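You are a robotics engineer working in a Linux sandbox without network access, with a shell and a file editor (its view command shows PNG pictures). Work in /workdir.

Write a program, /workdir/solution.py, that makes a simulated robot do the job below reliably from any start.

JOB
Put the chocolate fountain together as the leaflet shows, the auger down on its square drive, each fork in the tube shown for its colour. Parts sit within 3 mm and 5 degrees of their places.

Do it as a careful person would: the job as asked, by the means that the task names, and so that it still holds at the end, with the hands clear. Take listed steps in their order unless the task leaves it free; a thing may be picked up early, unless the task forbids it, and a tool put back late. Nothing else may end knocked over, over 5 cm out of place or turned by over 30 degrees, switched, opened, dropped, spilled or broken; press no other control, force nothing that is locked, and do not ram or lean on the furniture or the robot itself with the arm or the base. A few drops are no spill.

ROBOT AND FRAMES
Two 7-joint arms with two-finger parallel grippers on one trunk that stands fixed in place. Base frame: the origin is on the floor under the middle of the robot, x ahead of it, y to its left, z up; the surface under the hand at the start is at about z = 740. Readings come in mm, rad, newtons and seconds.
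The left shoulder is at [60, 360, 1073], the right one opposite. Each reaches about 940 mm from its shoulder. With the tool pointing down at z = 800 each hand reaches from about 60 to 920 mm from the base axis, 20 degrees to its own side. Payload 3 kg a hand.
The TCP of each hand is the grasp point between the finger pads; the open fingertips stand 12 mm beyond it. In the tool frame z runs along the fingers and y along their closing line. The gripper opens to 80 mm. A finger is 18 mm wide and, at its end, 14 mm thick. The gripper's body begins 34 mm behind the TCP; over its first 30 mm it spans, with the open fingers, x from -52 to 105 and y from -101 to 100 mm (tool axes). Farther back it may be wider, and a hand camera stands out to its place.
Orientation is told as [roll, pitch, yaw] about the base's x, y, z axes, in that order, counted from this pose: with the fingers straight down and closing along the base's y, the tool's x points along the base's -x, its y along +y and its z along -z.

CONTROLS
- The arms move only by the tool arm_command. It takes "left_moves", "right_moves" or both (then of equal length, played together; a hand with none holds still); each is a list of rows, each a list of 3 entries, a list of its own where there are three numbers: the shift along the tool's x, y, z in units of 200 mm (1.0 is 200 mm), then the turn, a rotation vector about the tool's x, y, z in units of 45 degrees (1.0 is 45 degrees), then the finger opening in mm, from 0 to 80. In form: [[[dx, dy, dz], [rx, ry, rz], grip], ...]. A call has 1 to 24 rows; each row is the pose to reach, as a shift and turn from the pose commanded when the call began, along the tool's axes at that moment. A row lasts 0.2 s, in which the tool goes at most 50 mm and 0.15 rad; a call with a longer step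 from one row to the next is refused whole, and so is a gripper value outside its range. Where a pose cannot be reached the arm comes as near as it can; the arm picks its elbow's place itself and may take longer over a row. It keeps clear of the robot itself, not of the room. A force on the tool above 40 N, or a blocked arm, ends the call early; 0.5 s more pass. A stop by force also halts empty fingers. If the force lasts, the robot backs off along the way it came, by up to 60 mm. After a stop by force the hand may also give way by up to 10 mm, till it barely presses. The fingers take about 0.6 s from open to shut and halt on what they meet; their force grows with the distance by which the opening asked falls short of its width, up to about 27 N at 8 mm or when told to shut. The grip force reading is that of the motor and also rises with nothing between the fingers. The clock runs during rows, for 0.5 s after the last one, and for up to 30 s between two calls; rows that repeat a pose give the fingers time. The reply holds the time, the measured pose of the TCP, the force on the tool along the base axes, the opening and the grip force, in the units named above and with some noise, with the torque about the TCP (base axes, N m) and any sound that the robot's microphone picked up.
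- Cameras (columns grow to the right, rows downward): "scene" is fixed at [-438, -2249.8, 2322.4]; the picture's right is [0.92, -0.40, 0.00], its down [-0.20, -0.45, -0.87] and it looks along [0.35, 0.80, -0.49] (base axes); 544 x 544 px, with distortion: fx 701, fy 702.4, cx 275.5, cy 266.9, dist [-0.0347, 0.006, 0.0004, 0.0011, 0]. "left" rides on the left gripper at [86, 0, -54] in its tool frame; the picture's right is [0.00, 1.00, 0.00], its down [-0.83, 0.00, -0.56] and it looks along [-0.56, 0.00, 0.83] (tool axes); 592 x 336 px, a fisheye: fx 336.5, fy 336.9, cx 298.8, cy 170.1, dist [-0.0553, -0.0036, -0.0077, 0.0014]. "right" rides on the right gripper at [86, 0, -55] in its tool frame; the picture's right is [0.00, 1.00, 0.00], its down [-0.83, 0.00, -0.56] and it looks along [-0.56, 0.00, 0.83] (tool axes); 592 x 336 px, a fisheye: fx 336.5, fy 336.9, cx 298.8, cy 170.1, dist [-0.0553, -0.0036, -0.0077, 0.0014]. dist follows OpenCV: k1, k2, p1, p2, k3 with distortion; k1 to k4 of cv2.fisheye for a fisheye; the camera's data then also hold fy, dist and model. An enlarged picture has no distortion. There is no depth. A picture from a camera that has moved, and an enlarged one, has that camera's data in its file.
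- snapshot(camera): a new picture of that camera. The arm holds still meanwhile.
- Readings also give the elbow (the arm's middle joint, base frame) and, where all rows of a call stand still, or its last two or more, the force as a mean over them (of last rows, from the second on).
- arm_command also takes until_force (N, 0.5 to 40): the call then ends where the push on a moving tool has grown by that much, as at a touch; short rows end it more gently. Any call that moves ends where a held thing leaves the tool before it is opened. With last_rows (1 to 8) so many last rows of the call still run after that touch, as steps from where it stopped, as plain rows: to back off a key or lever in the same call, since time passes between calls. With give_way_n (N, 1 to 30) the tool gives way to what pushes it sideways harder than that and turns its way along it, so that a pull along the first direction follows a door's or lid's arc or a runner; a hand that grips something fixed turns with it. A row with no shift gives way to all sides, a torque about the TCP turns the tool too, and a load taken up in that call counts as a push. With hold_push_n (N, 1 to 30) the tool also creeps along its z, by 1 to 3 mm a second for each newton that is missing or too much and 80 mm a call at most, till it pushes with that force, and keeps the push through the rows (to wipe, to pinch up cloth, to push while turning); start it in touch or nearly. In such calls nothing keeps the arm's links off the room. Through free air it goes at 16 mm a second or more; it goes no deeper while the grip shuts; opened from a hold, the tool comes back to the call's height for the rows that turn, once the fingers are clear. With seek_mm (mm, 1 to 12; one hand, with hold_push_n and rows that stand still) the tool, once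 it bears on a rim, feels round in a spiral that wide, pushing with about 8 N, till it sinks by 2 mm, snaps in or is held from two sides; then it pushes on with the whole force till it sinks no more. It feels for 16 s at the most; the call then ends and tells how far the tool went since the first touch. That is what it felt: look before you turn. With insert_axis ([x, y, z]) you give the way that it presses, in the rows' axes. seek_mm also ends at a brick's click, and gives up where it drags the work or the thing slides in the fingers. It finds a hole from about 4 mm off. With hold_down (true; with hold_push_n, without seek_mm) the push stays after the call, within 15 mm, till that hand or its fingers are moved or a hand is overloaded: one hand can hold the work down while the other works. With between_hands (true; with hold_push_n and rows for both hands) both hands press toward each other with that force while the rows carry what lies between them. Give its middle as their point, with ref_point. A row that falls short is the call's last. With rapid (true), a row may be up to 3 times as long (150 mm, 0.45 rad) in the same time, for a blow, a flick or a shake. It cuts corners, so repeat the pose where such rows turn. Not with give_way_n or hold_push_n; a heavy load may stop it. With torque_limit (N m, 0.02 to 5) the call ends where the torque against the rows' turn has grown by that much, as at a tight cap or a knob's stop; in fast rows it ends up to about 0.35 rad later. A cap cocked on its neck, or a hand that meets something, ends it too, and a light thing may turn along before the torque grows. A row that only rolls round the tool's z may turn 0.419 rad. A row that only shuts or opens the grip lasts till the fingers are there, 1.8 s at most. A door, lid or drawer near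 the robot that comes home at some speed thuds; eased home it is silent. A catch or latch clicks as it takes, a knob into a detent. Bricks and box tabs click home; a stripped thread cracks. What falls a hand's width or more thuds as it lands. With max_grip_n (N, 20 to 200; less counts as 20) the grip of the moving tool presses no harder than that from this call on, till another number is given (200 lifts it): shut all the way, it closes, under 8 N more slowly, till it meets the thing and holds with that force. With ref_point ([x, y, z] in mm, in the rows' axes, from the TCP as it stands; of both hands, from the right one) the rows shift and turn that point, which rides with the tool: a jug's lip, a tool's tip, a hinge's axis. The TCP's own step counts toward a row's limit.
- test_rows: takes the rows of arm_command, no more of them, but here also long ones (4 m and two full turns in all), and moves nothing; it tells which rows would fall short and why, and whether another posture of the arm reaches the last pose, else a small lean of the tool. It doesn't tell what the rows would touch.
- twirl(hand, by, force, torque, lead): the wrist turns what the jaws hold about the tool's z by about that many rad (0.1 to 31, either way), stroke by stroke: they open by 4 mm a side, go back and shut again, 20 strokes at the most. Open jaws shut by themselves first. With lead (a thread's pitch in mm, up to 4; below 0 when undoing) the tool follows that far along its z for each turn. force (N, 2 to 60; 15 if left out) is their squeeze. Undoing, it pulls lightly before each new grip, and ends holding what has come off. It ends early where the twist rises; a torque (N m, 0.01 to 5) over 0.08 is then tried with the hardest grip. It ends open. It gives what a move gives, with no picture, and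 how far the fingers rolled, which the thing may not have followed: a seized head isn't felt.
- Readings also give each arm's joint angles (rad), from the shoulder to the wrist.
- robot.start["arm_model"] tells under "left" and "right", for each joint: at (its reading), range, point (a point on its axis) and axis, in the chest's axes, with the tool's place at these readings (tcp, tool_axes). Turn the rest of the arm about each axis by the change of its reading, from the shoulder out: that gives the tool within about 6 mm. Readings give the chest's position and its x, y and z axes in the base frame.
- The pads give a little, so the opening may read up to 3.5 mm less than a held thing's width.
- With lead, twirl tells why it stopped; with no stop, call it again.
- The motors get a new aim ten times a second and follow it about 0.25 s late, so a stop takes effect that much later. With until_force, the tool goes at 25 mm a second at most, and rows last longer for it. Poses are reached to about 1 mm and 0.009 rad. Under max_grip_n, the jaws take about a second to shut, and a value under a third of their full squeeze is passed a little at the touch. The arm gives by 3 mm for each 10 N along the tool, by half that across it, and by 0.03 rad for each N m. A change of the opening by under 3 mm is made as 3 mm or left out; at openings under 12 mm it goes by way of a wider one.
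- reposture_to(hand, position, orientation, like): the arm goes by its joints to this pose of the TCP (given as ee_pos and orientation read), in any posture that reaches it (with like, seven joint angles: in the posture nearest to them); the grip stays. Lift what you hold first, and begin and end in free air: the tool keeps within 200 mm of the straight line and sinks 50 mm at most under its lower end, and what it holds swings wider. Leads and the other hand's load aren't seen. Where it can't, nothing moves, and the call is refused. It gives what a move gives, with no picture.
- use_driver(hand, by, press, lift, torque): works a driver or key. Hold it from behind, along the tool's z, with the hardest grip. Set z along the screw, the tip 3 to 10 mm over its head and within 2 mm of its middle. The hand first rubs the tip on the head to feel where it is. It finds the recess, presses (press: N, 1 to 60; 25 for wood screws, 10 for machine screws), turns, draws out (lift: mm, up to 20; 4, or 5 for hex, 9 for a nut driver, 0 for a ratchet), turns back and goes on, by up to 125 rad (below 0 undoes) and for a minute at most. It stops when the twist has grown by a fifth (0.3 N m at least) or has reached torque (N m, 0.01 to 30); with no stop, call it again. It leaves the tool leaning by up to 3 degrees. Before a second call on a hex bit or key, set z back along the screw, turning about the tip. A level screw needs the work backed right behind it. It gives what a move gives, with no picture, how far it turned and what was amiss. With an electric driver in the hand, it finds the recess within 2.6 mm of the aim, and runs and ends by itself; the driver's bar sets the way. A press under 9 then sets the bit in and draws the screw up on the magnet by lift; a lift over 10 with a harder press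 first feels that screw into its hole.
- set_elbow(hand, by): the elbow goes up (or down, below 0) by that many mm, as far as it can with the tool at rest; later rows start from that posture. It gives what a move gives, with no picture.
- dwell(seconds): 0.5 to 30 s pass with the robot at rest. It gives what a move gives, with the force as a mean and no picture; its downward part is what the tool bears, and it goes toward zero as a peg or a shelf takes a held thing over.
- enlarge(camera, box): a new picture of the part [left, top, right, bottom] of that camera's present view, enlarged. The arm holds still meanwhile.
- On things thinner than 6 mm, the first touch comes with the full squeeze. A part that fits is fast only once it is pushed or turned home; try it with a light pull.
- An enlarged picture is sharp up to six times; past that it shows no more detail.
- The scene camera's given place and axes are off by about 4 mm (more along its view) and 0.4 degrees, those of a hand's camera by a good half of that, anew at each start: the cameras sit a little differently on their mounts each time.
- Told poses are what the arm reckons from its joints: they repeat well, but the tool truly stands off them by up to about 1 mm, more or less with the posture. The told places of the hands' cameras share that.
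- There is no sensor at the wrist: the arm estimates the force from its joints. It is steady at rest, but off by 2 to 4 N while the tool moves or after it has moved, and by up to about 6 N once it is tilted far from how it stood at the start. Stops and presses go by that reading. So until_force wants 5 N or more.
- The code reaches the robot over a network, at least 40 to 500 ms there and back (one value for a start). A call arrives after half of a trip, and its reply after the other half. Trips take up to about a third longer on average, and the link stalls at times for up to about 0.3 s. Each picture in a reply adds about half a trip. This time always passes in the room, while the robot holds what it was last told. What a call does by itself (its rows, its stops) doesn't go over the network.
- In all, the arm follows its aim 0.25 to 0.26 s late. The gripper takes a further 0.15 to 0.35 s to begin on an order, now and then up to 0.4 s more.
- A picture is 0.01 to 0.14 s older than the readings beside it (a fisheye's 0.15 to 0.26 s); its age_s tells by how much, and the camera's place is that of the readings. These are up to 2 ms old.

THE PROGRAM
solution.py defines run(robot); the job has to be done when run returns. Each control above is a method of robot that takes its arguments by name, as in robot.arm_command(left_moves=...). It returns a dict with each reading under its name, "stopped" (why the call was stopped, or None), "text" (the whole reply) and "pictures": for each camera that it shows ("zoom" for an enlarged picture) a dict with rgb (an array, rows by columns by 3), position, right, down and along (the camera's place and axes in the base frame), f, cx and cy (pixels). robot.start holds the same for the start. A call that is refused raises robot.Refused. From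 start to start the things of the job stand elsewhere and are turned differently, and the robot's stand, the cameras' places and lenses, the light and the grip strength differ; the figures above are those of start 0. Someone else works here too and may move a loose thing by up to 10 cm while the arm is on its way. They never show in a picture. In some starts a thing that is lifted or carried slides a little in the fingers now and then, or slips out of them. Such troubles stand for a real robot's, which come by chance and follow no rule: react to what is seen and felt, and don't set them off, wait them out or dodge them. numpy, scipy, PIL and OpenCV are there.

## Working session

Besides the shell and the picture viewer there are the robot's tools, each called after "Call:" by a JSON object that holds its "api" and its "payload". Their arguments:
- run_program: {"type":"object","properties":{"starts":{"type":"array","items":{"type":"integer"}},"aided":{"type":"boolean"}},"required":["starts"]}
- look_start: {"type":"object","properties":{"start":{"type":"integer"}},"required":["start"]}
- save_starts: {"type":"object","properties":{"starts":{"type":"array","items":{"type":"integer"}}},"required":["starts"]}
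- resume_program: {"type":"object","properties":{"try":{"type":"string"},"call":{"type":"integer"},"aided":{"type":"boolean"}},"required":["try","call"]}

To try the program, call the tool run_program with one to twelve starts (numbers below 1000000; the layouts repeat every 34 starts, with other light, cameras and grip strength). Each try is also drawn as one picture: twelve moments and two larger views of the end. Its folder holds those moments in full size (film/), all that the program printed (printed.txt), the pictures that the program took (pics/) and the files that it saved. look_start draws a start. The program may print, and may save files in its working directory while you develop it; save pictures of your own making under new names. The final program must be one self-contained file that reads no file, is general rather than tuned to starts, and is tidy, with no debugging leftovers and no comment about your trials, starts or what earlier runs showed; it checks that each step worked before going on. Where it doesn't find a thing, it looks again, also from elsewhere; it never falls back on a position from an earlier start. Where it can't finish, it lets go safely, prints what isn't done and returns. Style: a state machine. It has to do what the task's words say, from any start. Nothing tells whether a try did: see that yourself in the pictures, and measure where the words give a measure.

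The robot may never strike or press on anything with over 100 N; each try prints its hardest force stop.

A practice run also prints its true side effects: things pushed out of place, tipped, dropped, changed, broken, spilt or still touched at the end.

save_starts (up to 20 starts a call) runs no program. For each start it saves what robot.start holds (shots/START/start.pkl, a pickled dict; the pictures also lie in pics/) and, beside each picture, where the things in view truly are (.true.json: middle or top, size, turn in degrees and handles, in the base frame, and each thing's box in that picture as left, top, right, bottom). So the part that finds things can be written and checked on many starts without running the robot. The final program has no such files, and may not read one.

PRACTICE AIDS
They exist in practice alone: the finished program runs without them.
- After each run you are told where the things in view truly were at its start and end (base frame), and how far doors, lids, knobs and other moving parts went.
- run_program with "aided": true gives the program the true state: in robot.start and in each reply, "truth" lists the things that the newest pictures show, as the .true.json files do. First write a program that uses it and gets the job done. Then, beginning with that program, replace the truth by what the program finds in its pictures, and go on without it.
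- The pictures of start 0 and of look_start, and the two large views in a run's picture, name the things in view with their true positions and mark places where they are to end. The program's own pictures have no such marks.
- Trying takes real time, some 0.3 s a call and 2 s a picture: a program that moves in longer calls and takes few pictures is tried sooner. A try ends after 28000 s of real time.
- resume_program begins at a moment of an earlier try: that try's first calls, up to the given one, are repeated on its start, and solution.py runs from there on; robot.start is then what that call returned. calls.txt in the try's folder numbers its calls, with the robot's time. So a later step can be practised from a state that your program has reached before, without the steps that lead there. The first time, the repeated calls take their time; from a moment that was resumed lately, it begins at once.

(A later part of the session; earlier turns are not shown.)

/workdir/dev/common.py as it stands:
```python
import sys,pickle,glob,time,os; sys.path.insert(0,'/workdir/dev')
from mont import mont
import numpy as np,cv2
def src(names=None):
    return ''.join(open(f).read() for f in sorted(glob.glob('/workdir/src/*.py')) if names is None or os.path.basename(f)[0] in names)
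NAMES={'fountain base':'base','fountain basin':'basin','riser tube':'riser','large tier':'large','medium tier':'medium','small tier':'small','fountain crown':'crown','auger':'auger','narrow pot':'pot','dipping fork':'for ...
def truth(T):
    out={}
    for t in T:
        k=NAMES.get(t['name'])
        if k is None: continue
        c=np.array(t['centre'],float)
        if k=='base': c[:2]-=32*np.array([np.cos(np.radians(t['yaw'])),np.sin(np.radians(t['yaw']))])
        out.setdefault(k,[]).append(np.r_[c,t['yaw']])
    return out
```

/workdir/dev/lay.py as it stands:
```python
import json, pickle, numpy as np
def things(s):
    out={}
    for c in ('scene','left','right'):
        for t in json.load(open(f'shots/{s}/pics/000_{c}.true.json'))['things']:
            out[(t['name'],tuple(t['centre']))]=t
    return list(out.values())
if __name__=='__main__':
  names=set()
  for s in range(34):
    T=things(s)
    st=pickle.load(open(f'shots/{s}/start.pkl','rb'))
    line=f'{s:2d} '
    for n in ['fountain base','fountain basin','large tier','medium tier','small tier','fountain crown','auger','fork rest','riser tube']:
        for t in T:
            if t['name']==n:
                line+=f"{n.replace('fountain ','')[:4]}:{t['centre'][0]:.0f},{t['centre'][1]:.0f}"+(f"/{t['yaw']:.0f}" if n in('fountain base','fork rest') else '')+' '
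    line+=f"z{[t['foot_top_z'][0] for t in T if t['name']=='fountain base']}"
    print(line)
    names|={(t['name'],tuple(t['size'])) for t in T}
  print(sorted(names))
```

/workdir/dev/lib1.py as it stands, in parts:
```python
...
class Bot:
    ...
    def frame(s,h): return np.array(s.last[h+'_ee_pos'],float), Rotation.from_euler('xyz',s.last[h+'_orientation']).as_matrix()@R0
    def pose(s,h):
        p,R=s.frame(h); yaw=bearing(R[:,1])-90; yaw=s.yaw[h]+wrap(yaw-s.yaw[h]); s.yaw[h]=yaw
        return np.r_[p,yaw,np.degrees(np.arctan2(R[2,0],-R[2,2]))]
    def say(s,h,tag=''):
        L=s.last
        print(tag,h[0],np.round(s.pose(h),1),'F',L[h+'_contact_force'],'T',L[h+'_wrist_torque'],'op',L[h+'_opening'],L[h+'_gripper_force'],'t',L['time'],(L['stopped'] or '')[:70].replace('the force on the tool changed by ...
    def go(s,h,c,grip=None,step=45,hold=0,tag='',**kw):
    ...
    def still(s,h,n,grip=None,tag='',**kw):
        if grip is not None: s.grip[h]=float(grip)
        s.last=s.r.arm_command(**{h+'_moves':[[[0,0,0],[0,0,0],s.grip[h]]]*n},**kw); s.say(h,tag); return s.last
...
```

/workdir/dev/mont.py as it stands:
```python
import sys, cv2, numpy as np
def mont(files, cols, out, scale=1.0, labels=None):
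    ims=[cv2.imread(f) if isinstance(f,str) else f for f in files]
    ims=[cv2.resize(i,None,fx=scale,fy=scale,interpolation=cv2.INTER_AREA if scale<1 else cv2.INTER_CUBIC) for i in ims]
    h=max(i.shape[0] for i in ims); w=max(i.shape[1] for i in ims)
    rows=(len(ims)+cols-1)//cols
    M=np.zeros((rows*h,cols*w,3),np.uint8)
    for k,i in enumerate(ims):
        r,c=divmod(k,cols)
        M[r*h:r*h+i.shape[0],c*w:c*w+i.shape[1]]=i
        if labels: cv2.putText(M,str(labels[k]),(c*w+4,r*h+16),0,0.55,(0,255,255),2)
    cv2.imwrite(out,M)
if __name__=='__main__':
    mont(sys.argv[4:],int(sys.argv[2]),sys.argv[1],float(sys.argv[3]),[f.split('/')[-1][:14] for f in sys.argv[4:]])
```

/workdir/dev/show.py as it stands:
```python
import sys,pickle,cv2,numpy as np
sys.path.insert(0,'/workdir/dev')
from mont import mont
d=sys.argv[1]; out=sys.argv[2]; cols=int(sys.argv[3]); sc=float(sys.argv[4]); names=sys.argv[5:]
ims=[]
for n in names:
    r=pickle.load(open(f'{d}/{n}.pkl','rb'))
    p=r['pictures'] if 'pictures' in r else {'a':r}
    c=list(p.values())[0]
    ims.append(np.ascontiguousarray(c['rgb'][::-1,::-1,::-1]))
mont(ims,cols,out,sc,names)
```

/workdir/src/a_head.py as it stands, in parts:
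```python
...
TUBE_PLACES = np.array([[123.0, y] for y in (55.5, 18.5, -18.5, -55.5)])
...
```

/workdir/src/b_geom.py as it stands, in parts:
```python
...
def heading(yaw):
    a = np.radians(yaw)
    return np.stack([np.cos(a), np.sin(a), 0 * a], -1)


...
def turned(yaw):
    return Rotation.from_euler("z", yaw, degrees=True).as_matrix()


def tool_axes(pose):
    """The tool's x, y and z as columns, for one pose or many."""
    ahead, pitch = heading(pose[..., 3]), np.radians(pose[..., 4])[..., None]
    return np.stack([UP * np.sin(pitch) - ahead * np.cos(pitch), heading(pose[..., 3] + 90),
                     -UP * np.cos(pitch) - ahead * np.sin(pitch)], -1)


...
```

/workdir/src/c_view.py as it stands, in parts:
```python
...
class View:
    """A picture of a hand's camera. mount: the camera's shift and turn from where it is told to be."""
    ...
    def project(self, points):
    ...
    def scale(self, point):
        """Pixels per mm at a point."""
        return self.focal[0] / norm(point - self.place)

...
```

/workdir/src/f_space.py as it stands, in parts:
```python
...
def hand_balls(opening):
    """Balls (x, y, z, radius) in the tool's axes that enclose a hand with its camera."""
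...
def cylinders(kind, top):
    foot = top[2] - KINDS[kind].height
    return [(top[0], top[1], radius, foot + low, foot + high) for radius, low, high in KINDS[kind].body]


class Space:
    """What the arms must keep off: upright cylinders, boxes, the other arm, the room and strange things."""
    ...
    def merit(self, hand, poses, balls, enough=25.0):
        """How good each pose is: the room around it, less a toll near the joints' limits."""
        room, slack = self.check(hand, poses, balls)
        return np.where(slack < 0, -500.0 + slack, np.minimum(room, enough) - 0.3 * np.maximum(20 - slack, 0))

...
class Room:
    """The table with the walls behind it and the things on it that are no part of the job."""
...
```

```bash
cd /workdir; cat > dev/t3.py <<'E'
from common import *
from lay import things
exec(src('abcf'))
SH={9:(0,100),14:(0,50),22:(-50,50),26:(0,50),30:(0,50)}
for s in range(34):
    TT=things(s); T=truth(TT)
    if 'fork' not in T: continue
    sh=np.array(SH.get(s,(0,0)))
    for t in TT:
        if t['name'] in('door slab','side wall','gable wall'): sh=np.array(t['centre'][:2])-[{'d':581,'s':623,'g':707}[t['name'][0]],-495]
    if abs(sh[0])>60: sh[0]=0
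    room=Room(275+sh[0],1085+sh[0],585+sh[1])
    lean=np.radians(27); ax=np.array([[np.sin(lean),0,np.cos(lean)],[0,1,0],[np.cos(lean),0,-np.sin(lean)]]).T
    boxes=[(np.array([880+sh[0],30+sh[1],740])+ax@[150,0,60],ax,np.array([150,210,60])),(np.array([670+sh[0],-495+sh[1],790]),np.eye(3),np.array([90,65,56]))]
    b=T['base'][0]; fixed=cylinders('base',np.r_[b[:2],840])
    tubes=[b[:2]+turned(b[3])[:2,:2]@p for p in TUBE_PLACES]
    fixed+=[(*p,8,740,834) for p in tubes]
    tw=[]
    for k,z in (('basin',855),('riser',910),('large',897),('riser',966),('medium',953),('riser',1022),('small',1009),('auger',1047),('crown',1042)): tw+=cylinders(k,np.r_[b[:2],z])
    line=f'{s:2d} yaw{b[3]:5.0f}'
    for f in sorted(T['fork'],key=lambda f:-f[1])[:2]:
        hd=f[3]+90; out=[]
        sp=Space(fixed+tw,boxes,[],room)
        rel=turned(-hd)@np.r_[b[:2]-f[:2],0]
        line+=f' | ax {rel[0]:4.0f},{rel[1]:4.0f}:'
        for gs,sk in (((14,30),(0,)),((64,),(0,)),((-20,-40),(0,)),((14,30,64),(-20,20))):
            P=np.array([[*(f[:3]+heading(hd)*(-2-g)),hd+fl+k,p] for g in gs for k in sk for fl in (180,0) for p in (0,-15,-8,10,20,30,40,45)])
            Q=np.stack([P,P],1); Q[:,1,:3]-=tool_axes(P)[...,2]*60
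            m=np.maximum(sp.merit('right',Q,hand_balls(22)[:-4]).min(1),sp.merit('left',Q,hand_balls(22)[:-4]).min(1)); i=(m-0.1*abs(P[:,4])).argmax()
            line+=f' {m[i]:4.0f}({P[i,3]-hd:3.0f},{P[i,4]:3.0f})'
    print(line)
E
python dev/t3.py; ls runs/004_start0 runs/005_start0 | tr '\n' ' '
```

```text
 0 yaw  172 | ax   40, 146:   -8(  0,-15)   17(  0,-15)  -37(180,  0)   25( 20,-15) | ax   40, 182:   -3(180,  0)   23(  0,-15)  -14(  0, 30)   25( 20, 10)
 1 yaw   90 | ax -171,  78:   15(180,-15)    2(  0, 45)   25(180, -8)   24(-20, 40) | ax -170, 114:   25(180,-15)   21(  0, 40)   25(180,  0)   25(160, -8)
 2 yaw -100 | ax  -40, 209:    7(  0, 30)  -18(  0,-15)   25(180,  0)   25(-20, 30) | ax  -39, 245:   12(  0, 30)   10(  0,-15)   25(180,  0)   25(-20, 10)
 3 yaw  112 | ax -106, 143:   18(  0, 30)   -6(  0, 45)   25(180,-15)   24(-20, 40) | ax -107, 179:   25(  0, 20)   19(  0, 45)   25(180,  0)   25(160, -8)
 4 yaw -106 | ax  -59, 207:   17(  0, 45)  -22(  0,-15)   25(180, -8)   25(-20, 30) | ax  -60, 243:   18(  0, 40)    6(  0,-15)   25(180, -8)   25(-20, 10)
 5 yaw -160 | ax -118, 175:   25(  0, 10)   19(  0, 40)   25(  0,  0)   25(160, -8) | ax -117, 211:   25(  0,  0)   25(180,-15)   25(180, -8)   25(-20,  0)
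 6 yaw  -16 | ax -136, 185:    8(  0, 30)   10(  0, 10)   25(180,  0)   25(160,-15) | ax -136, 220:   25(180, -8)   25(  0, -8)   24(180,  0)   25(160, -8)
 7 yaw -152 | ax -316,  98:   25(180,  0)   25(180,  0)   25(  0,  0)   25(160,  0) | ax -316, 135:   25(180,  0)   25(180, -8)   25(  0,  0)   25(160,  0)
 8 yaw  -97 | ax  217, 116:   25(  0,  0)   25(  0,  0)   25(  0,  0)   25(-20,  0) | ax  218, 153:   25(  0,  0)   25(  0,  0)   25(  0,  0)   25(-20,  0)
 9 yaw -161 | ax   84, 153:    1(180, 45)   20(180, 40)  -13(  0,-15)   21( 20, -8) | ax   83, 189:    9(  0, 10)   20(  0,-15)   10(  0,-15)   24( 20, 10)
10 yaw -169 | ax -138, 141:   25(  0, 20)   19(  0, 45)   25(180, -8)   25(160,-15) | ax -138, 177:   25(180, -8)   24(  0, 40)   24(180,  0)   25(160, -8)
11 yaw  180 | ax  189, 142:   25(  0,  0)   25(  0,  0)   25(  0,  0)   25(-20,  0) | ax  189, 178:   25(  0,  0)   25(  0,  0)   25(  0,  0)   25(-20,  0)
12 yaw -115 | ax   99, 197:   19(180, 40)   22(  0,  0)   -2(180, 40)   25( 20, 20) | ax   99, 234:   24(  0,  0)   25(  0, 10)   19(  0,-15)   24( 20,  0)
13 yaw  169 | ax   48, 159:    4(  0,-15)   25(  0,-15)  -27(  0,-15)   25( 20,  0) | ax   48, 195:   25(  0,-15)   25(  0,  0)    3(  0,-15)   25( 20,  0)
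14 yaw -174 | ax    5, 238:   25(  0,  0)   25(  0,  0)   24(180,  0)   25(-20,  0) | ax    4, 274:   25(180, -8)   25(  0,  0)   24(180,  0)   25(-20,  0)
15 yaw  -18 | ax -277, 136:   25(180,  0)   24(180,  0)   25(180,  0)   25(160,  0) | ax -277, 172:   25(180,  0)   25(180, -8)   25(180,  0)   25(160,  0)
16 yaw  -88 | ax  -93, 196:   -2(  0, 30)  -22(  0, -8)   25(180, -8)   25(-20, 30) | ax  -93, 232:   11(  0, 30)    3(  0, 40)   25(180,  0)   25(-20, 10)
17 yaw  -21 | ax -145, 173:   19(  0, 30)  -10(  0, 40)   25(180,  0)   25(160, -8) | ax -145, 209:   25(  0, 20)   -3(  0,-15)   25(180,  0)   25(160, -8)
18 yaw  -19 | ax  -47, 191:   -3(  0, 10)   -4(  0,-15)    0(  0, 30)   14( 20,-15) | ax  -47, 227:   25(  0, 10)   25(  0, -8)   11(  0, 30)   25(160,-15)
19 yaw   90 | ax -212, 102:    4(  0, 10)    6(180,-15)    2(  0, -8)   17(160,-15) | ax -212, 138:   25(180, -8)   25(180,-15)   24(180, 10)   25(160, -8)
20 yaw  -96 | ax  -97, 193:   25(  0, 30)   -7(  0, 45)   25(180,  0)   25(160, -8) | ax  -97, 229:   24(  0, 20)   -5(  0, 45)   24(180,  0)   25(160, -8)
21 yaw -162 | ax  -22, 224:   25(  0, 20)   25(  0,  0)   25(  0,  0)   25(-20,  0) | ax  -22, 259:   25(  0,  0)   25(  0,  0)   25(180, -8)   25(-20,  0)
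22 yaw -169 | ax   45, 223:   25(  0,  0)   25(  0,  0)   25(  0, -8)   25(-20,  0) | ax   46, 259:   25(  0, 10)   24(  0, 10)   25(  0, 10)   25(160, -8)
23 yaw -179 | ax   55, 138:   -2(  0,-15)   25(  0,-15)  -36(  0,  0)   25( 20,  0) | ax   54, 174:   18(  0,-15)   25(  0,  0)  -15(  0,-15)   25( 20,  0)
24 yaw  -87 | ax  -54, 188:  -19(180, -8)  -17(  0,-15)   11(  0, 20)   -1(-20, 40) | ax  -55, 224:   -8(  0, 10)  -13(  0, -8)   14(  0, 20)   18(-20, 45)
25 yaw -178 | ax  -44, 124:  -26(  0, 45)  -36(  0,  0)    6(  0, 30)    4(-20, 45) | ax  -44, 160:   -2(  0, 45)  -22(  0, 45)   21(  0, 30)   22(-20, 40)
26 yaw  150 | ax  -92, 159:   24(  0, 40)   -4(  0, 45)   25(  0,  0)   25(-20, 30) | ax  -92, 194:   25(  0, 20)   18(  0, 40)   25(  0,  0)   25(-20,  0)
27 yaw  132 | ax -124, 187:   25(  0,  0)   24(  0, 40)   25(180,  0)   25(-20,  0) | ax -123, 223:   25(  0,  0)   25(  0,  0)   25(180,  0)   25(-20,  0)
28 yaw  -83 | ax   24, 205:   18(180, 40)   24(  0, -8)  -20(180, -8)   25( 20,  0) | ax   25, 241:   19(180, 40)   25(  0,  0)   10(  0, 40)   25( 20,  0)
29 yaw    5 | ax -126, 195:   24(  0,  0)   25(  0, 30)   25(180, -8)   25(-20,  0) | ax -126, 230:   25(180, -8)   25(  0,  0)   25(180, -8)   25(-20,  0)
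30 yaw  -92 | ax  -37, 191:  -20(  0, 10)  -20(  0, -8)    7(  0, 20)   -6(-20, 40) | ax  -37, 227:   -8(  0, -8)   -8(  0, -8)    9(  0, 20)   10(-20, 40)
31 yaw    1 | ax -106, 164:    5(  0, 20)    1(  0, 40)   11(  0, 20)   18(-20, 30) | ax -105, 200:   25(180, -8)   24(  0, 40)   25(180,  0)   25(160, -8)
32 yaw  -96 | ax  164, 164:   24(  0,  0)   25(  0, 10)   16(  0,-15)   24( 20,  0) | ax  165, 201:   25(  0,  0)   25(  0,  0)   25(  0,-15)   25(-20,  0)
33 yaw   46 | ax -176, 142:   25(  0,  0)   25(  0, 30)   25(180, -8)   25( 20, 10) | ax -176, 178:   25(  0,  0)   25(  0, 10)   25(180, -8)   25(-20,  0)
runs/004_start0: a.pkl b.pkl calls.txt film film.png pics printed.txt solution.py  runs/005_start0: augbot0.pkl augbot1.pkl auger0.pkl auger1.pkl augtop0.pkl augtop1.pkl base0.pkl base1.pkl base2.pkl basin0.pkl basin1.pkl calls.txt crown0.pkl crown1.pkl drive0.pkl drive1.pkl drive2.pkl film film.png forks0.pkl forks1.pkl forks2.pkl large0.pkl large1.pkl leaf0.pkl leaf1.pkl leaf2.pkl leaf3.pkl leaf4.pkl leaf5.pkl pics printed.txt riser0.pkl riser1.pkl small0.pkl small1.pkl solution.py 
```

```bash
cd /workdir; python dev/show.py runs/005_start0 v/a.png 3 1 forks0 forks1 forks2 base0 base1 base2
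```

```text
(no output)
```

View /workdir/v/a.png

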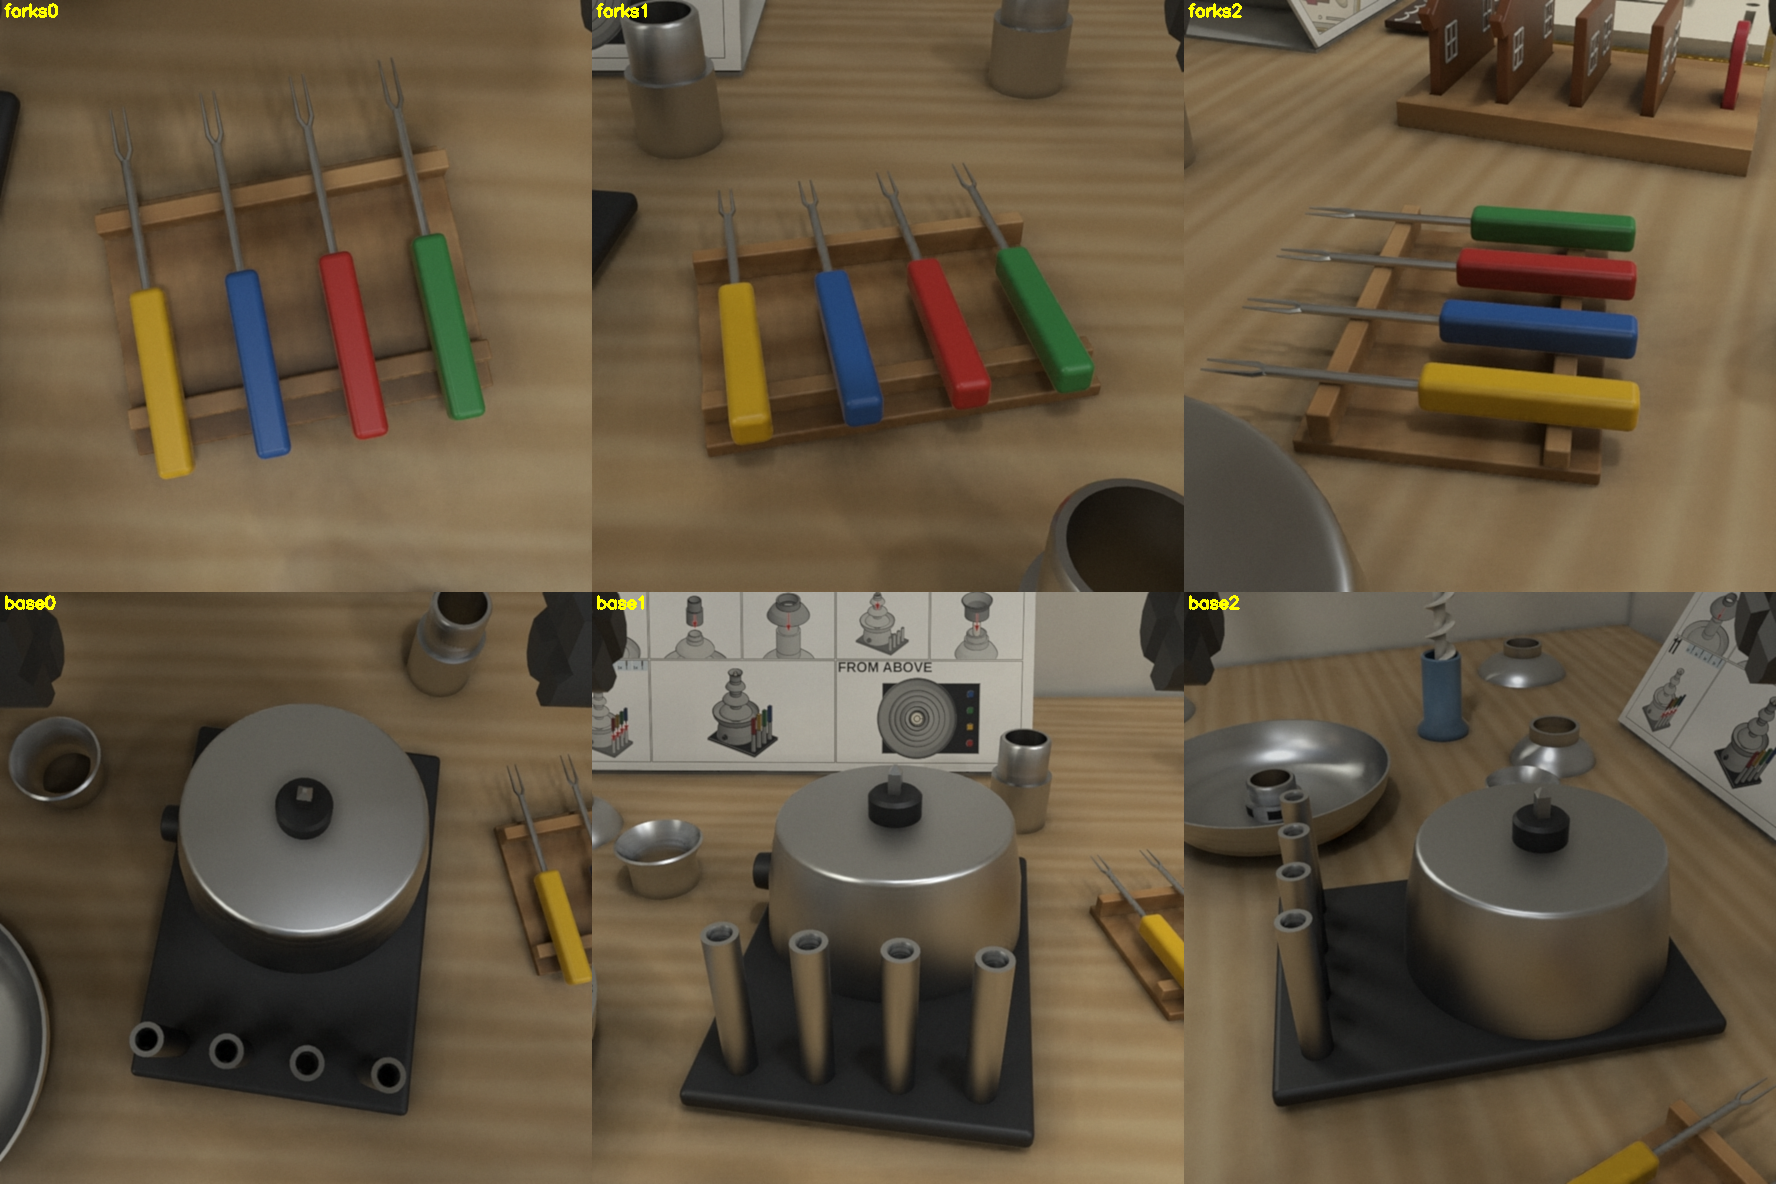

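```bash
cd /workdir; cat > dev/e6.py <<'E'
def run(robot):
    b=Bot(robot); A=np.array([664.2,-42.0]); h='left'; p=-15
    b.go(h,[*A,1048,-105,p],step=10); b.go(h,[*A,1048,-91,p]); b.go(h,[*A,1026,-91,p],step=4,until_force=5,tag='in')
    b.still(h,1,grip=40); b.go(h,[*A,1120,-91,p],hold=2); b.truth(h,['auger'],'auger_done')
    xy=(723,114); y=-110
    b.go(h,[*xy,1120,y,0],grip=76); b.go(h,[*xy,820,y,0],until_force=15); b.go(h,[*xy,771,y,0],until_force=10,tag='down')
    b.still(h,1,grip=0,tag='shut'); b.go(h,[*xy,850,y,0],hold=3); b.truth(h,['crown'],'crown_held')
    b.go(h,[*xy,1100,y,0]); b.go(h,[*A,1100,-40,0],hold=2); b.go(h,[*A,1100,-40,0],hold=2); b.truth(h,['crown'],'crown_over')
    b.go(h,[*A,1034,-40,0],step=10,until_force=8,tag='seat'); b.still(h,1,grip=74); b.go(h,[*A,1110,-40,0],hold=2); b.truth(h,['crown','auger'],'crown_done')
    b.go(h,[450,250,1200,0,0],grip=30)
    h='right'; hd=11; f=np.array([674,-298,760.])-heading(hd)*22
    b.go(h,[560,-300,1050,0,0]); b.go(h,[560,-300,1050,hd+180,0],grip=26); b.go(h,[*f[:2],830,hd+180,0],hold=2); b.truth(h,['fork'],'f0')
    b.go(h,[*f,hd+180,0],until_force=8,tag='down'); b.still(h,1,grip=0,tag='shut'); b.go(h,[*f[:2],830,hd+180,0],hold=2); b.truth(h,['fork'],'f1')
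    b.go(h,[560,-300,1050,hd+180,0]); b.go(h,[480,-200,1100,90,-45]); b.go(h,[450,-50,1100,90,-90],hold=3); b.truth(h,['fork'],'f2')
    b.go('left',[450,-50,1220,0,0],hold=3); b.truth('left',['fork'],'f3')
E
cat src/a_head.py src/b_geom.py dev/lib1.py dev/e6.py > solution.py; tail -2 runs/013_start0/calls.txt
```

```text
205 277.3 s arm_command
206 277.4 s snapshot
```

Call:
{"api": "resume_program", "payload": {"try": "runs/013_start0", "call": 205, "aided": true}}

```text
start 0: the program ran to its end; ended at 348 s after 36 calls; force stops 0; side effects: fountain fork green is still touched; picture: runs/014_start0/film.png
truly, at the start (base frame, mm): fountain base middle [632.0, -37.0, 797.0], turned 172.0 degrees; fountain basin middle [543.0, 193.0, 760.0], turned -7.0 degrees; riser tube middle [874.0, -337.0, 774.0], turned 44.0 degrees; large tier middle [425.0, 450.0, 758.0], turned -69.0 degrees; riser tube middle [807.0, -140.0, 774.0], turned 0.0 degrees; medium tier middle [860.0, 437.0, 757.0], turned 52.0 degrees; riser tube middle [510.0, -300.0, 774.0], turned -83.0 degrees; small tier middle [793.0, 207.0, 756.0], turned -91.0 degrees; fountain crown middle [723.0, 114.0, 756.0], turned 174.0 degrees; auger middle [718.0, 300.0, 850.0], turned -118.0 degrees; dipping fork middle [667.0, -263.0, 760.0], turned -79.0 degrees; dipping fork middle [652.0, -192.0, 760.0], turned -79.0 degrees; dipping fork middle [674.0, -298.0, 760.0], turned -79.0 degrees; dipping fork middle [659.0, -228.0, 760.0], turned -79.0 degrees; fork rest middle [651.0, -248.0, 749.0], turned -79.0 degrees; door slab middle [581.0, -495.0, 774.0], turned -90.0 degrees
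truly, at the end (base frame, mm): fountain base middle [632.0, -37.0, 797.0], turned 172.0 degrees; fountain basin middle [664.0, -43.0, 845.0], turned -16.0 degrees; riser tube middle [664.0, -42.0, 987.0], turned 45.0 degrees; large tier middle [664.0, -42.0, 879.0], turned -70.0 degrees; medium tier middle [663.0, -43.0, 936.0], turned 51.0 degrees; small tier middle [665.0, -42.0, 993.0], turned -72.0 degrees; fountain crown middle [665.0, -42.0, 1025.0], turned -116.0 degrees; auger middle [665.0, -43.0, 941.0], turned 171.0 degrees; dipping fork middle [667.0, -262.0, 760.0], turned -78.0 degrees; dipping fork middle [652.0, -192.0, 760.0], turned -79.0 degrees; dipping fork middle [449.0, -51.0, 1078.0], turned -180.0 degrees; dipping fork middle [659.0, -228.0, 760.0], turned -79.0 degrees
6.0 tilt 0 [1009.0, 1042.0]
   true auger [665.0, -43.0, 941.0] yaw 171.0 tilt 0 [839.0, 1044.0]
 l [ 451.2  250.4 1200.7   -0.1   -0. ] F [-0.5, -1.8, -1.3] T [0.18, 0.08, -0.14] op 30.2 0.2 t 319.6  
 r [ 559.  -300.2 1050.5    0.    -0.1] F [-1.6, 0.0, -1.4] T [0.23, -0.12, -0.01] op 80.0 0.0 t 321.7  
 r [ 559.9 -299.4 1049.4  190.9    0.1] F [-2.0, -0.1, 0.4] T [0.36, -0.31, -0.09] op 25.5 0.0 t 327.8  
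 r [ 652.5 -302.5  830.   190.7    0.1] F [-1.7, 0.7, -0.5] T [0.16, -0.1, -0.18] op 25.5 0.0 t 330.0  
   true dipping fork [667.0, -263.0, 760.0] yaw -79.0 tilt 90 [754.0, 767.0]
   true dipping fork [652.0, -192.0, 760.0] yaw -79.0 tilt 90 [754.0, 767.0]
   true dipping fork [674.0, -298.0, 760.0] yaw -79.0 tilt 90 [754.0, 767.0]
   true dipping fork [659.0, -228.0, 760.0] yaw -79.0 tilt 90 [754.0, 767.0]
down r [ 652.1 -302.   761.   191.2   -0.3] F [-1.2, -1.3, 2.7] T [0.36, -0.13, -0.13] op 25.5 0.0 t 333.7  
shut r [ 651.6 -301.8  760.2  191.1   -0.2] F [-1.1, -0.4, 1.4] T [0.18, -0.11, -0.03] op 12.5 26.3 t 335.0  
 r [ 652.2 -302.3  829.9  191.1    0.1] F [-1.3, -0.7, -0.1] T [0.24, -0.33, -0.18] op 12.5 26.5 t 336.5  
   true dipping fork [667.0, -262.0, 760.0] yaw -78.0 tilt 90 [754.0, 767.0]
   true dipping fork [652.0, -192.0, 760.0] yaw -79.0 tilt 90 [754.0, 767.0]
   true dipping fork [674.0, -298.0, 830.0] yaw -79.0 tilt 90 [823.0, 837.0]
   true dipping fork [659.0, -228.0, 760.0] yaw -79.0 tilt 90 [754.0, 767.0]
 r [ 560.3 -299.7 1049.4  191.1    0.1] F [-1.9, -1.8, -0.7] T [0.44, -0.5, 0.07] op 12.5 27.2 t 338.6  
 r [ 481.3 -199.7 1100.9   89.6  -45. ] F [-2.6, -1.9, -2.6] T [0.46, -0.17, -0.14] op 12.5 26.7 t 342.0  
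 r [ 449.   -50.5 1099.9   90.1  -89.9] F [-3.5, -0.2, -0.9] T [0.4, 0.08, -0.57] op 12.5 27.4 t 344.4  
   true dipping fork [667.0, -262.0, 760.0] yaw -78.0 tilt 90 [754.0, 767.0]
   true dipping fork [652.0, -192.0, 760.0] yaw -79.0 tilt 90 [754.0, 767.0]
   true dipping fork [449.0, -51.0, 1078.0] yaw -180.0 tilt 1 [1006.0, 1150.0]
   true dipping fork [659.0, -228.0, 760.0] yaw -79.0 tilt 90 [754.0, 767.0]
 l [ 449.6  -50.1 1220.1   -0.1    0. ] F [-1.3, -0.6, 0.0] T [0.04, -0.07, -0.18] op 30.2 0.0 t 347.3  
   true dipping fork [667.0, -262.0, 760.0] yaw -78.0 tilt 90 [754.0, 767.0]
   true dipping fork [652.0, -192.0, 760.0] yaw -79.0 tilt 90 [754.0, 767.0]
   true dipping fork [449.0, -51.0, 1078.0] yaw -180.0 tilt 1 [1006.0, 1150.0]
   true dipping fork [659.0, -228.0, 760.0] yaw -79.0 tilt 90 [754.0, 767.0]
```

```bash
cd /workdir; cat runs/014_start0/printed.txt | cut -c1-160; python dev/show.py runs/014_start0 v/a.png 3 1 auger_done crown_held crown_over crown_done f0 f1 f2 f3; tail -2 runs/014_start0/calls.txt
```

```text
 l [ 664.2  -42.  1047.7 -105.5  -14.7] F [-0.8, -1.5, -0.5] T [0.06, -0.12, -0.06] op 13.2 27.7 t 278.1  
 l [ 663.2  -42.3 1047.6  -90.9  -15. ] F [-1.7, -0.9, -0.2] T [0.1, -0.11, 0.03] op 13.2 26.9 t 279.3  
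in l [ 664.8  -42.  1036.3  -90.9  -15. ] F [-1.0, -0.5, 1.9] T [0.08, -0.13, 0.13] op 13.2 26.7 t 281.1 stopped in row 6 (left hand): the force on the tool cha
 l [ 664.7  -42.  1036.2  -90.9  -15. ] F [-1.1, -0.6, 1.1] T [0.17, -0.1, 0.13] op 40.2 0.2 t 282.4  
 l [ 664.3  -41.8 1119.2  -90.9  -14.9] F [-1.5, -0.8, 0.5] T [0.11, -0.11, -0.07] op 40.2 0.0 t 283.8  
   true auger [665.0, -43.0, 941.0] yaw 171.0 tilt 0 [839.0, 1044.0]
 l [ 722.2  113.8 1120.4 -110.3   -0.2] F [-0.8, -0.7, 1.4] T [-0.01, 0.01, -0.05] op 76.2 0.0 t 285.5  
 l [ 725.2  113.6  820.2 -109.6   -0.1] F [-1.2, -0.7, 0.9] T [-0.06, -0.28, -0.04] op 76.2 0.1 t 298.2  
down l [ 722.4  114.6  770.9 -110.1    0. ] F [0.2, -0.9, 0.9] T [0.1, 0.06, -0.02] op 76.2 0.1 t 300.8  
shut l [ 722.5  114.5  771.1 -110.     0.3] F [-1.3, -1.8, 2.9] T [0.01, -0.12, 0.03] op 55.0 26.6 t 302.5  
 l [ 723.   114.6  849.4 -110.    -0.2] F [-1.4, 0.0, -0.2] T [-0.1, -0.04, -0.17] op 55.0 27.2 t 304.2  
   true fountain crown [723.0, 114.0, 835.0] yaw 174.0 tilt 1 [818.0, 852.0]
 l [ 722.7  113.4 1099.  -110.    -0.2] F [-2.0, 0.0, -2.1] T [0.05, -0.07, -0.12] op 55.0 26.8 t 306.2  
 l [ 664.3  -42.1 1100.6  -40.     0.1] F [-0.8, 0.6, -0.7] T [-0.1, -0.03, -0.09] op 55.0 26.7 t 309.2  
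 l [ 664.3  -41.8 1099.7  -40.     0. ] F [-2.0, -0.2, -0.6] T [-0.04, -0.05, -0.09] op 55.0 27.8 t 310.5  
   true fountain crown [664.0, -42.0, 1085.0] yaw -116.0 tilt 0 [1068.0, 1102.0]
seat l [ 664.7  -42.2 1040.1  -40.    -0.1] F [-1.0, -2.1, 2.2] T [0.07, -0.21, 0.09] op 55.0 27.6 t 314.2 stopped in row 7 (left hand): the force on the tool c
 l [ 664.6  -42.2 1040.1  -40.    -0.1] F [-1.1, -2.3, 1.6] T [0.09, -0.18, 0.08] op 74.0 0.1 t 315.5  
 l [ 663.9  -41.9 1109.8  -39.9   -0.1] F [-1.9, -0.8, 0.2] T [0.01, -0.29, -0.09] op 74.0 0.1 t 316.9  
   true fountain crown [665.0, -42.0, 1025.0] yaw -116.0 tilt 0 [1009.0, 1042.0]
   true auger [665.0, -43.0, 941.0] yaw 171.0 tilt 0 [839.0, 1044.0]
 l [ 451.2  250.4 1200.7   -0.1   -0. ] F [-0.5, -1.8, -1.3] T [0.18, 0.08, -0.14] op 30.2 0.2 t 319.6  
 r [ 559.  -300.2 1050.5    0.    -0.1] F [-1.6, 0.0, -1.4] T [0.23, -0.12, -0.01] op 80.0 0.0 t 321.7  
 r [ 559.9 -299.4 1049.4  190.9    0.1] F [-2.0, -0.1, 0.4] T [0.36, -0.31, -0.09] op 25.5 0.0 t 327.8  
 r [ 652.5 -302.5  830.   190.7    0.1] F [-1.7, 0.7, -0.5] T [0.16, -0.1, -0.18] op 25.5 0.0 t 330.0  
   true dipping fork [667.0, -263.0, 760.0] yaw -79.0 tilt 90 [754.0, 767.0]
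   true dipping fork [652.0, -192.0, 760.0] yaw -79.0 tilt 90 [754.0, 767.0]
   true dipping fork [674.0, -298.0, 760.0] yaw -79.0 tilt 90 [754.0, 767.0]
   true dipping fork [659.0, -228.0, 760.0] yaw -79.0 tilt 90 [754.0, 767.0]
down r [ 652.1 -302.   761.   191.2   -0.3] F [-1.2, -1.3, 2.7] T [0.36, -0.13, -0.13] op 25.5 0.0 t 333.7  
shut r [ 651.6 -301.8  760.2  191.1   -0.2] F [-1.1, -0.4, 1.4] T [0.18, -0.11, -0.03] op 12.5 26.3 t 335.0  
 r [ 652.2 -302.3  829.9  191.1    0.1] F [-1.3, -0.7, -0.1] T [0.24, -0.33, -0.18] op 12.5 26.5 t 336.5  
   true dipping fork [667.0, -262.0, 760.0] yaw -78.0 tilt 90 [754.0, 767.0]
   true dipping fork [652.0, -192.0, 760.0] yaw -79.0 tilt 90 [754.0, 767.0]
   true dipping fork [674.0, -298.0, 830.0] yaw -79.0 tilt 90 [823.0, 837.0]
   true dipping fork [659.0, -228.0, 760.0] yaw -79.0 tilt 90 [754.0, 767.0]
 r [ 560.3 -299.7 1049.4  191.1    0.1] F [-1.9, -1.8, -0.7] T [0.44, -0.5, 0.07] op 12.5 27.2 t 338.6  
 r [ 481.3 -199.7 1100.9   89.6  -45. ] F [-2.6, -1.9, -2.6] T [0.46, -0.17, -0.14] op 12.5 26.7 t 342.0  
 r [ 449.   -50.5 1099.9   90.1  -89.9] F [-3.5, -0.2, -0.9] T [0.4, 0.08, -0.57] op 12.5 27.4 t 344.4  
   true dipping fork [667.0, -262.0, 760.0] yaw -78.0 tilt 90 [754.0, 767.0]
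   true dipping fork [652.0, -192.0, 760.0] yaw -79.0 tilt 90 [754.0, 767.0]
   true dipping fork [449.0, -51.0, 1078.0] yaw -180.0 tilt 1 [1006.0, 1150.0]
   true dipping fork [659.0, -228.0, 760.0] yaw -79.0 tilt 90 [754.0, 767.0]
 l [ 449.6  -50.1 1220.1   -0.1    0. ] F [-1.3, -0.6, 0.0] T [0.04, -0.07, -0.18] op 30.2 0.0 t 347.3  
   true dipping fork [667.0, -262.0, 760.0] yaw -78.0 tilt 90 [754.0, 767.0]
   true dipping fork [652.0, -192.0, 760.0] yaw -79.0 tilt 90 [754.0, 767.0]
   true dipping fork [449.0, -51.0, 1078.0] yaw -180.0 tilt 1 [1006.0, 1150.0]
   true dipping fork [659.0, -228.0, 760.0] yaw -79.0 tilt 90 [754.0, 767.0]
240 347.3 s arm_command
241 347.4 s snapshot
```

View /workdir/v/a.png

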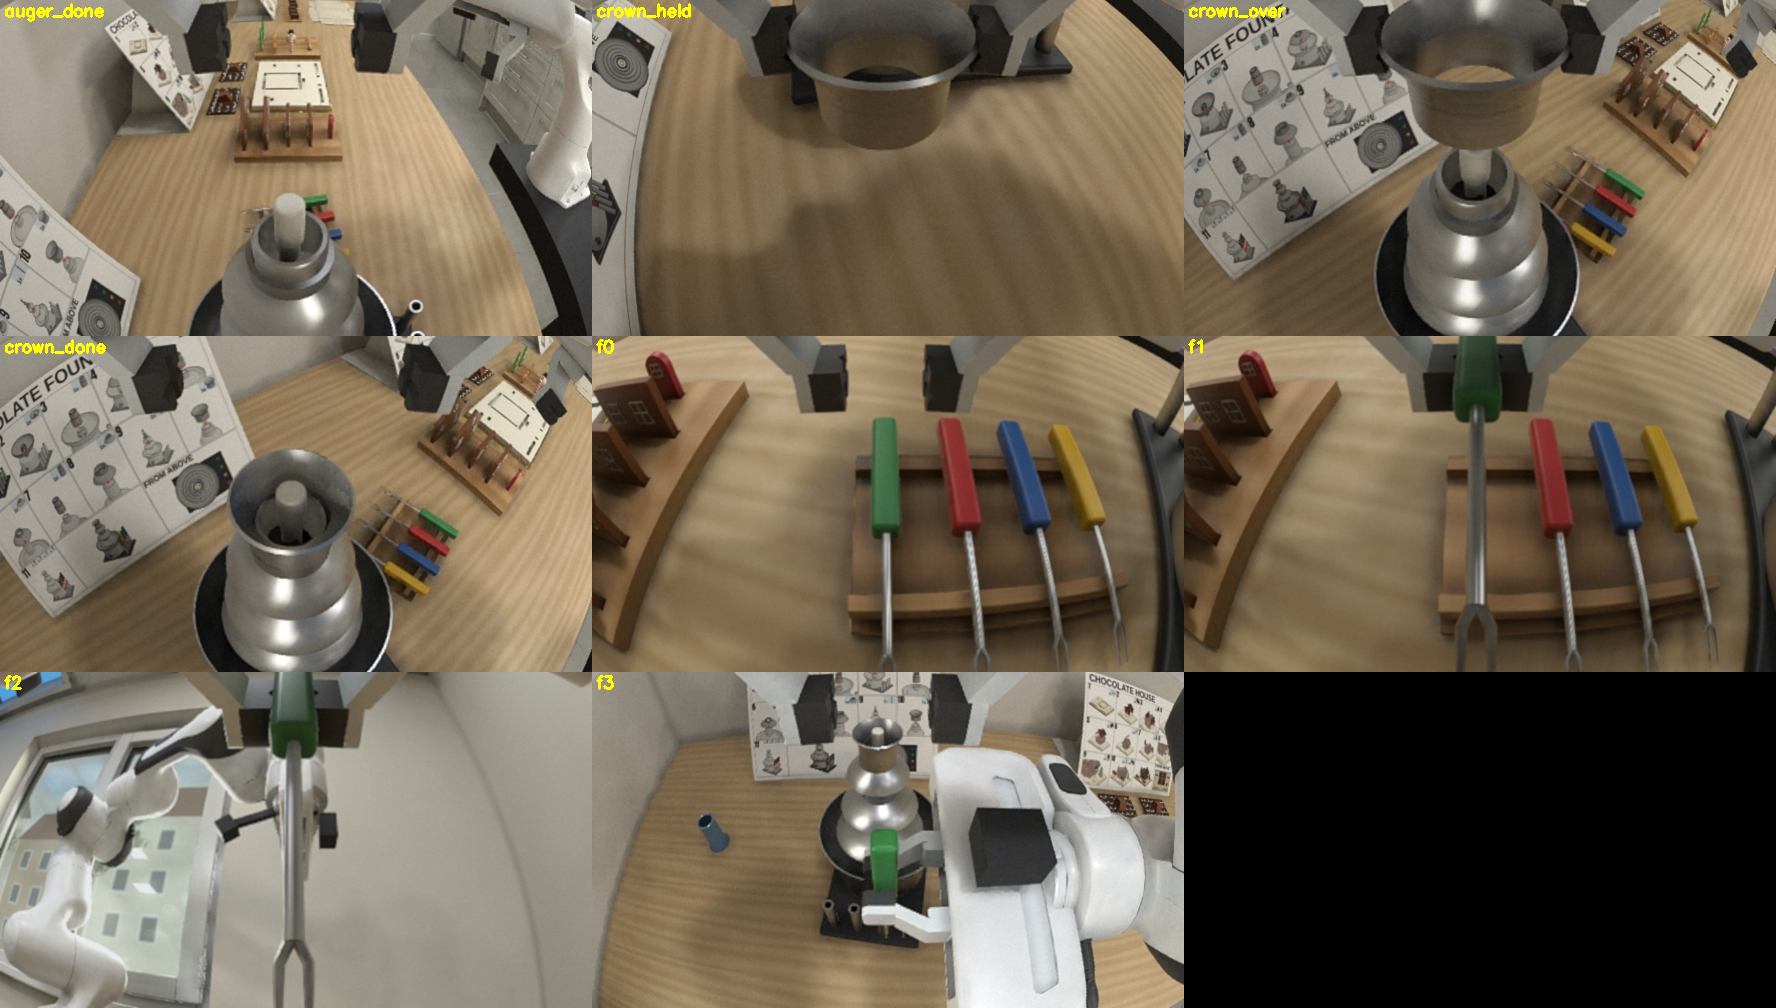

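```bash
cd /workdir; cat > dev/e7.py <<'E'
def zoom(b,h,P,rad,name):
    r=b.truth(h,[],name); c=r['pictures'][h]
    v=View(c,*b.frame(h),b.grip[h],np.zeros(6)); uv=v.project(np.array(P,float)); w=rad*v.scale(np.array(P,float))
    box=[int(max(0,uv[0]-w)),int(max(0,uv[1]-w)),int(min(592,uv[0]+w)),int(min(336,uv[1]+w))]
    r=b.r.enlarge(camera=h,box=box); r['frame']=b.frame(h); pickle.dump(r,open(name+'z.pkl','wb'))
def run(robot):
    b=Bot(robot); A=np.array([663.8,-41.7]); h='left'
    b.go(h,[449,-51,1200,-90,0],hold=3); zoom(b,h,[449,-51,1130],30,'g0')
    b.go(h,[449,-51,1144,-90,0],until_force=8,hold=1,tag='down'); b.still(h,1,grip=0,tag='shut'); b.say('right'); b.truth(h,['fork'],'g1')
    b.still('right',1,grip=30,tag='open'); b.truth(h,['fork'])
    b.go('right',[450,-130,1100,90,-90],hold=2); zoom(b,h,[449,-51,1040],60,'g2')
    b.go('right',[500,-300,1100,90,-45]); b.go('right',[500,-330,1100,0,0])
    t=A+turned(172)[:2,:2]@TUBE_PLACES[1]
    b.go(h,[*t,1100,-8,0]); b.go(h,[*t,834+138+8,-8,0],hold=2); b.go(h,[*t,834+138+8,-8,0],hold=3); b.truth(h,['fork']); zoom(b,h,[*t,840],20,'g3'); print(t)
    b.go(h,[*t,890,-8,0],step=10,until_force=6,tag='in'); b.truth(h,['fork'],'g4')
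    b.still(h,1,grip=19,tag='open'); p=b.pose(h); b.go(h,[*p[:2],p[2]+60],hold=2); b.truth(h,['fork'],'g5')
    b.go(h,[450,250,1150,0,0])
    h='right'; hd=12; f=np.array([667,-262,760.])-heading(hd)*22; y=hd+40
    b.go(h,[*f[:2],900,y,0],grip=40); b.go(h,[*f[:2],820,y,0],hold=2);b.truth(h,['fork'],'g6')
    b.go(h,[*f,y,0],until_force=8,tag='down'); b.truth(h,['fork'],'g7'); b.still(h,1,grip=0,tag='shut'); b.go(h,[*f[:2],830,y,0],hold=2); b.truth(h,['fork'],'g8')
E
cat src/a_head.py src/b_geom.py src/c_view.py dev/lib1.py dev/e7.py > solution.py
```

```text
(no output)
```

Call:
{"api": "resume_program", "payload": {"try": "runs/014_start0", "call": 240, "aided": true}}

```text
start 0: the program ran to its end; ended at 390 s after 33 calls; force stops 0; side effects: none; picture: runs/015_start0/film.png
truly, at the start (base frame, mm): fountain base middle [632.0, -37.0, 797.0], turned 172.0 degrees; fountain basin middle [543.0, 193.0, 760.0], turned -7.0 degrees; riser tube middle [874.0, -337.0, 774.0], turned 44.0 degrees; large tier middle [425.0, 450.0, 758.0], turned -69.0 degrees; riser tube middle [807.0, -140.0, 774.0], turned 0.0 degrees; medium tier middle [860.0, 437.0, 757.0], turned 52.0 degrees; riser tube middle [510.0, -300.0, 774.0], turned -83.0 degrees; small tier middle [793.0, 207.0, 756.0], turned -91.0 degrees; fountain crown middle [723.0, 114.0, 756.0], turned 174.0 degrees; auger middle [718.0, 300.0, 850.0], turned -118.0 degrees; dipping fork middle [667.0, -263.0, 760.0], turned -79.0 degrees; dipping fork middle [652.0, -192.0, 760.0], turned -79.0 degrees; dipping fork middle [674.0, -298.0, 760.0], turned -79.0 degrees; dipping fork middle [659.0, -228.0, 760.0], turned -79.0 degrees; fork rest middle [651.0, -248.0,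 749.0], turned -79.0 degrees; door slab middle [581.0, -495.0, 774.0], turned -90.0 degrees
truly, at the end (base frame, mm): fountain base middle [632.0, -37.0, 797.0], turned 172.0 degrees; fountain basin middle [664.0, -43.0, 845.0], turned -16.0 degrees; riser tube middle [664.0, -42.0, 987.0], turned 45.0 degrees; large tier middle [664.0, -42.0, 879.0], turned -70.0 degrees; riser tube middle [664.0, -42.0, 932.0], turned -11.0 degrees; medium tier middle [663.0, -43.0, 936.0], turned 51.0 degrees; small tier middle [665.0, -42.0, 993.0], turned -72.0 degrees; fountain crown middle [678.0, 131.0, 756.0], turned 175.0 degrees; auger middle [665.0, -43.0, 941.0], turned 171.0 degrees; dipping fork middle [664.0, -261.0, 760.0], turned -78.0 degrees; dipping fork middle [652.0, -192.0, 760.0], turned -79.0 degrees; dipping fork middle [539.0, -43.0, 832.0], turned -98.0 degrees; dipping fork middle [661.0, -229.0, 760.0], turned -78.0 degrees; fork rest middle [651.0, -248.0, 749.0], turned -79.0 degrees; side wall middle [665.0, -495.0, 776.0], turned -90.0 degrees; side wall middle [623.0, -495.0, 776.0], turned -90.0 degrees
 (left hand): the force on the tool changed by as much 
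   true dipping fork [667.0, -263.0, 760.0] yaw -78.0 tilt 90 [754.0, 767.0]
   true dipping fork [652.0, -192.0, 760.0] yaw -79.0 tilt 90 [754.0, 767.0]
   true dipping fork [539.0, -43.0, 832.0] yaw -98.0 tilt 0 [760.0, 904.0]
   true dipping fork [659.0, -228.0, 760.0] yaw -79.0 tilt 90 [754.0, 767.0]
open l [539.4 -43.2 899.3  -8.    0. ] F [-1.7, -1.1, 1.4] T [0.13, -0.07, 0.04] op 19.5 0.1 t 376.6  
 l [539.5 -42.6 959.7  -8.    0. ] F [-0.8, -0.3, -0.1] T [0.11, -0.17, -0.05] op 19.5 0.2 t 378.1  
   true dipping fork [667.0, -263.0, 760.0] yaw -78.0 tilt 90 [754.0, 767.0]
   true dipping fork [652.0, -192.0, 760.0] yaw -79.0 tilt 90 [754.0, 767.0]
   true dipping fork [539.0, -43.0, 832.0] yaw -98.0 tilt 0 [760.0, 904.0]
   true dipping fork [659.0, -228.0, 760.0] yaw -79.0 tilt 90 [754.0, 767.0]
 l [ 447.5  247.9 1151.     0.2   -0.1] F [-0.2, -1.4, -0.1] T [-0.05, 0.07, -0.11] op 19.5 0.1 t 380.7  
 r [ 645.4 -266.   900.5   52.     0.2] F [-3.0, -0.9, 0.0] T [0.35, -0.38, -0.15] op 39.5 0.1 t 382.8  
 r [ 645.3 -267.1  819.3   51.8   -0.3] F [-1.9, -1.1, -1.4] T [0.26, -0.43, -0.08] op 39.5 0.1 t 384.2  
   true dipping fork [667.0, -263.0, 760.0] yaw -78.0 tilt 90 [754.0, 767.0]
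   true dipping fork [652.0, -192.0, 760.0] yaw -79.0 tilt 90 [754.0, 767.0]
   true dipping fork [539.0, -43.0, 832.0] yaw -98.0 tilt 0 [760.0, 904.0]
   true dipping fork [659.0, -228.0, 760.0] yaw -79.0 tilt 90 [754.0, 767.0]
down r [ 645.6 -266.7  779.2   52.3    0.2] F [-0.9, -0.3, -0.1] T [0.22, -0.23, -0.1] op 39.5 0.1 t 387.1 stopped in row 2 (right hand): the force on the tool changed by as muc 
   true dipping fork [667.0, -263.0, 760.0] yaw -78.0 tilt 90 [754.0, 767.0]
   true dipping fork [652.0, -192.0, 760.0] yaw -79.0 tilt 90 [754.0, 767.0]
   true dipping fork [539.0, -43.0, 832.0] yaw -98.0 tilt 0 [760.0, 904.0]
   true dipping fork [660.0, -228.0, 760.0] yaw -79.0 tilt 90 [754.0, 767.0]
shut r [ 645.6 -266.7  779.3   52.3    0.2] F [-1.1, 0.0, -0.5] T [0.2, -0.18, -0.05] op 0.0 18.1 t 388.5  
 r [ 645.  -266.8  829.8   51.8   -0.4] F [-3.3, -0.6, -1.3] T [0.24, -0.43, -0.11] op 0.0 18.3 t 390.0  
   true dipping fork [664.0, -261.0, 760.0] yaw -78.0 tilt 90 [754.0, 767.0]
   true dipping fork [652.0, -192.0, 760.0] yaw -79.0 tilt 90 [754.0, 767.0]
   true dipping fork [539.0, -43.0, 832.0] yaw -98.0 tilt 0 [760.0, 904.0]
   true dipping fork [661.0, -229.0, 760.0] yaw -78.0 tilt 90 [754.0, 767.0]
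```

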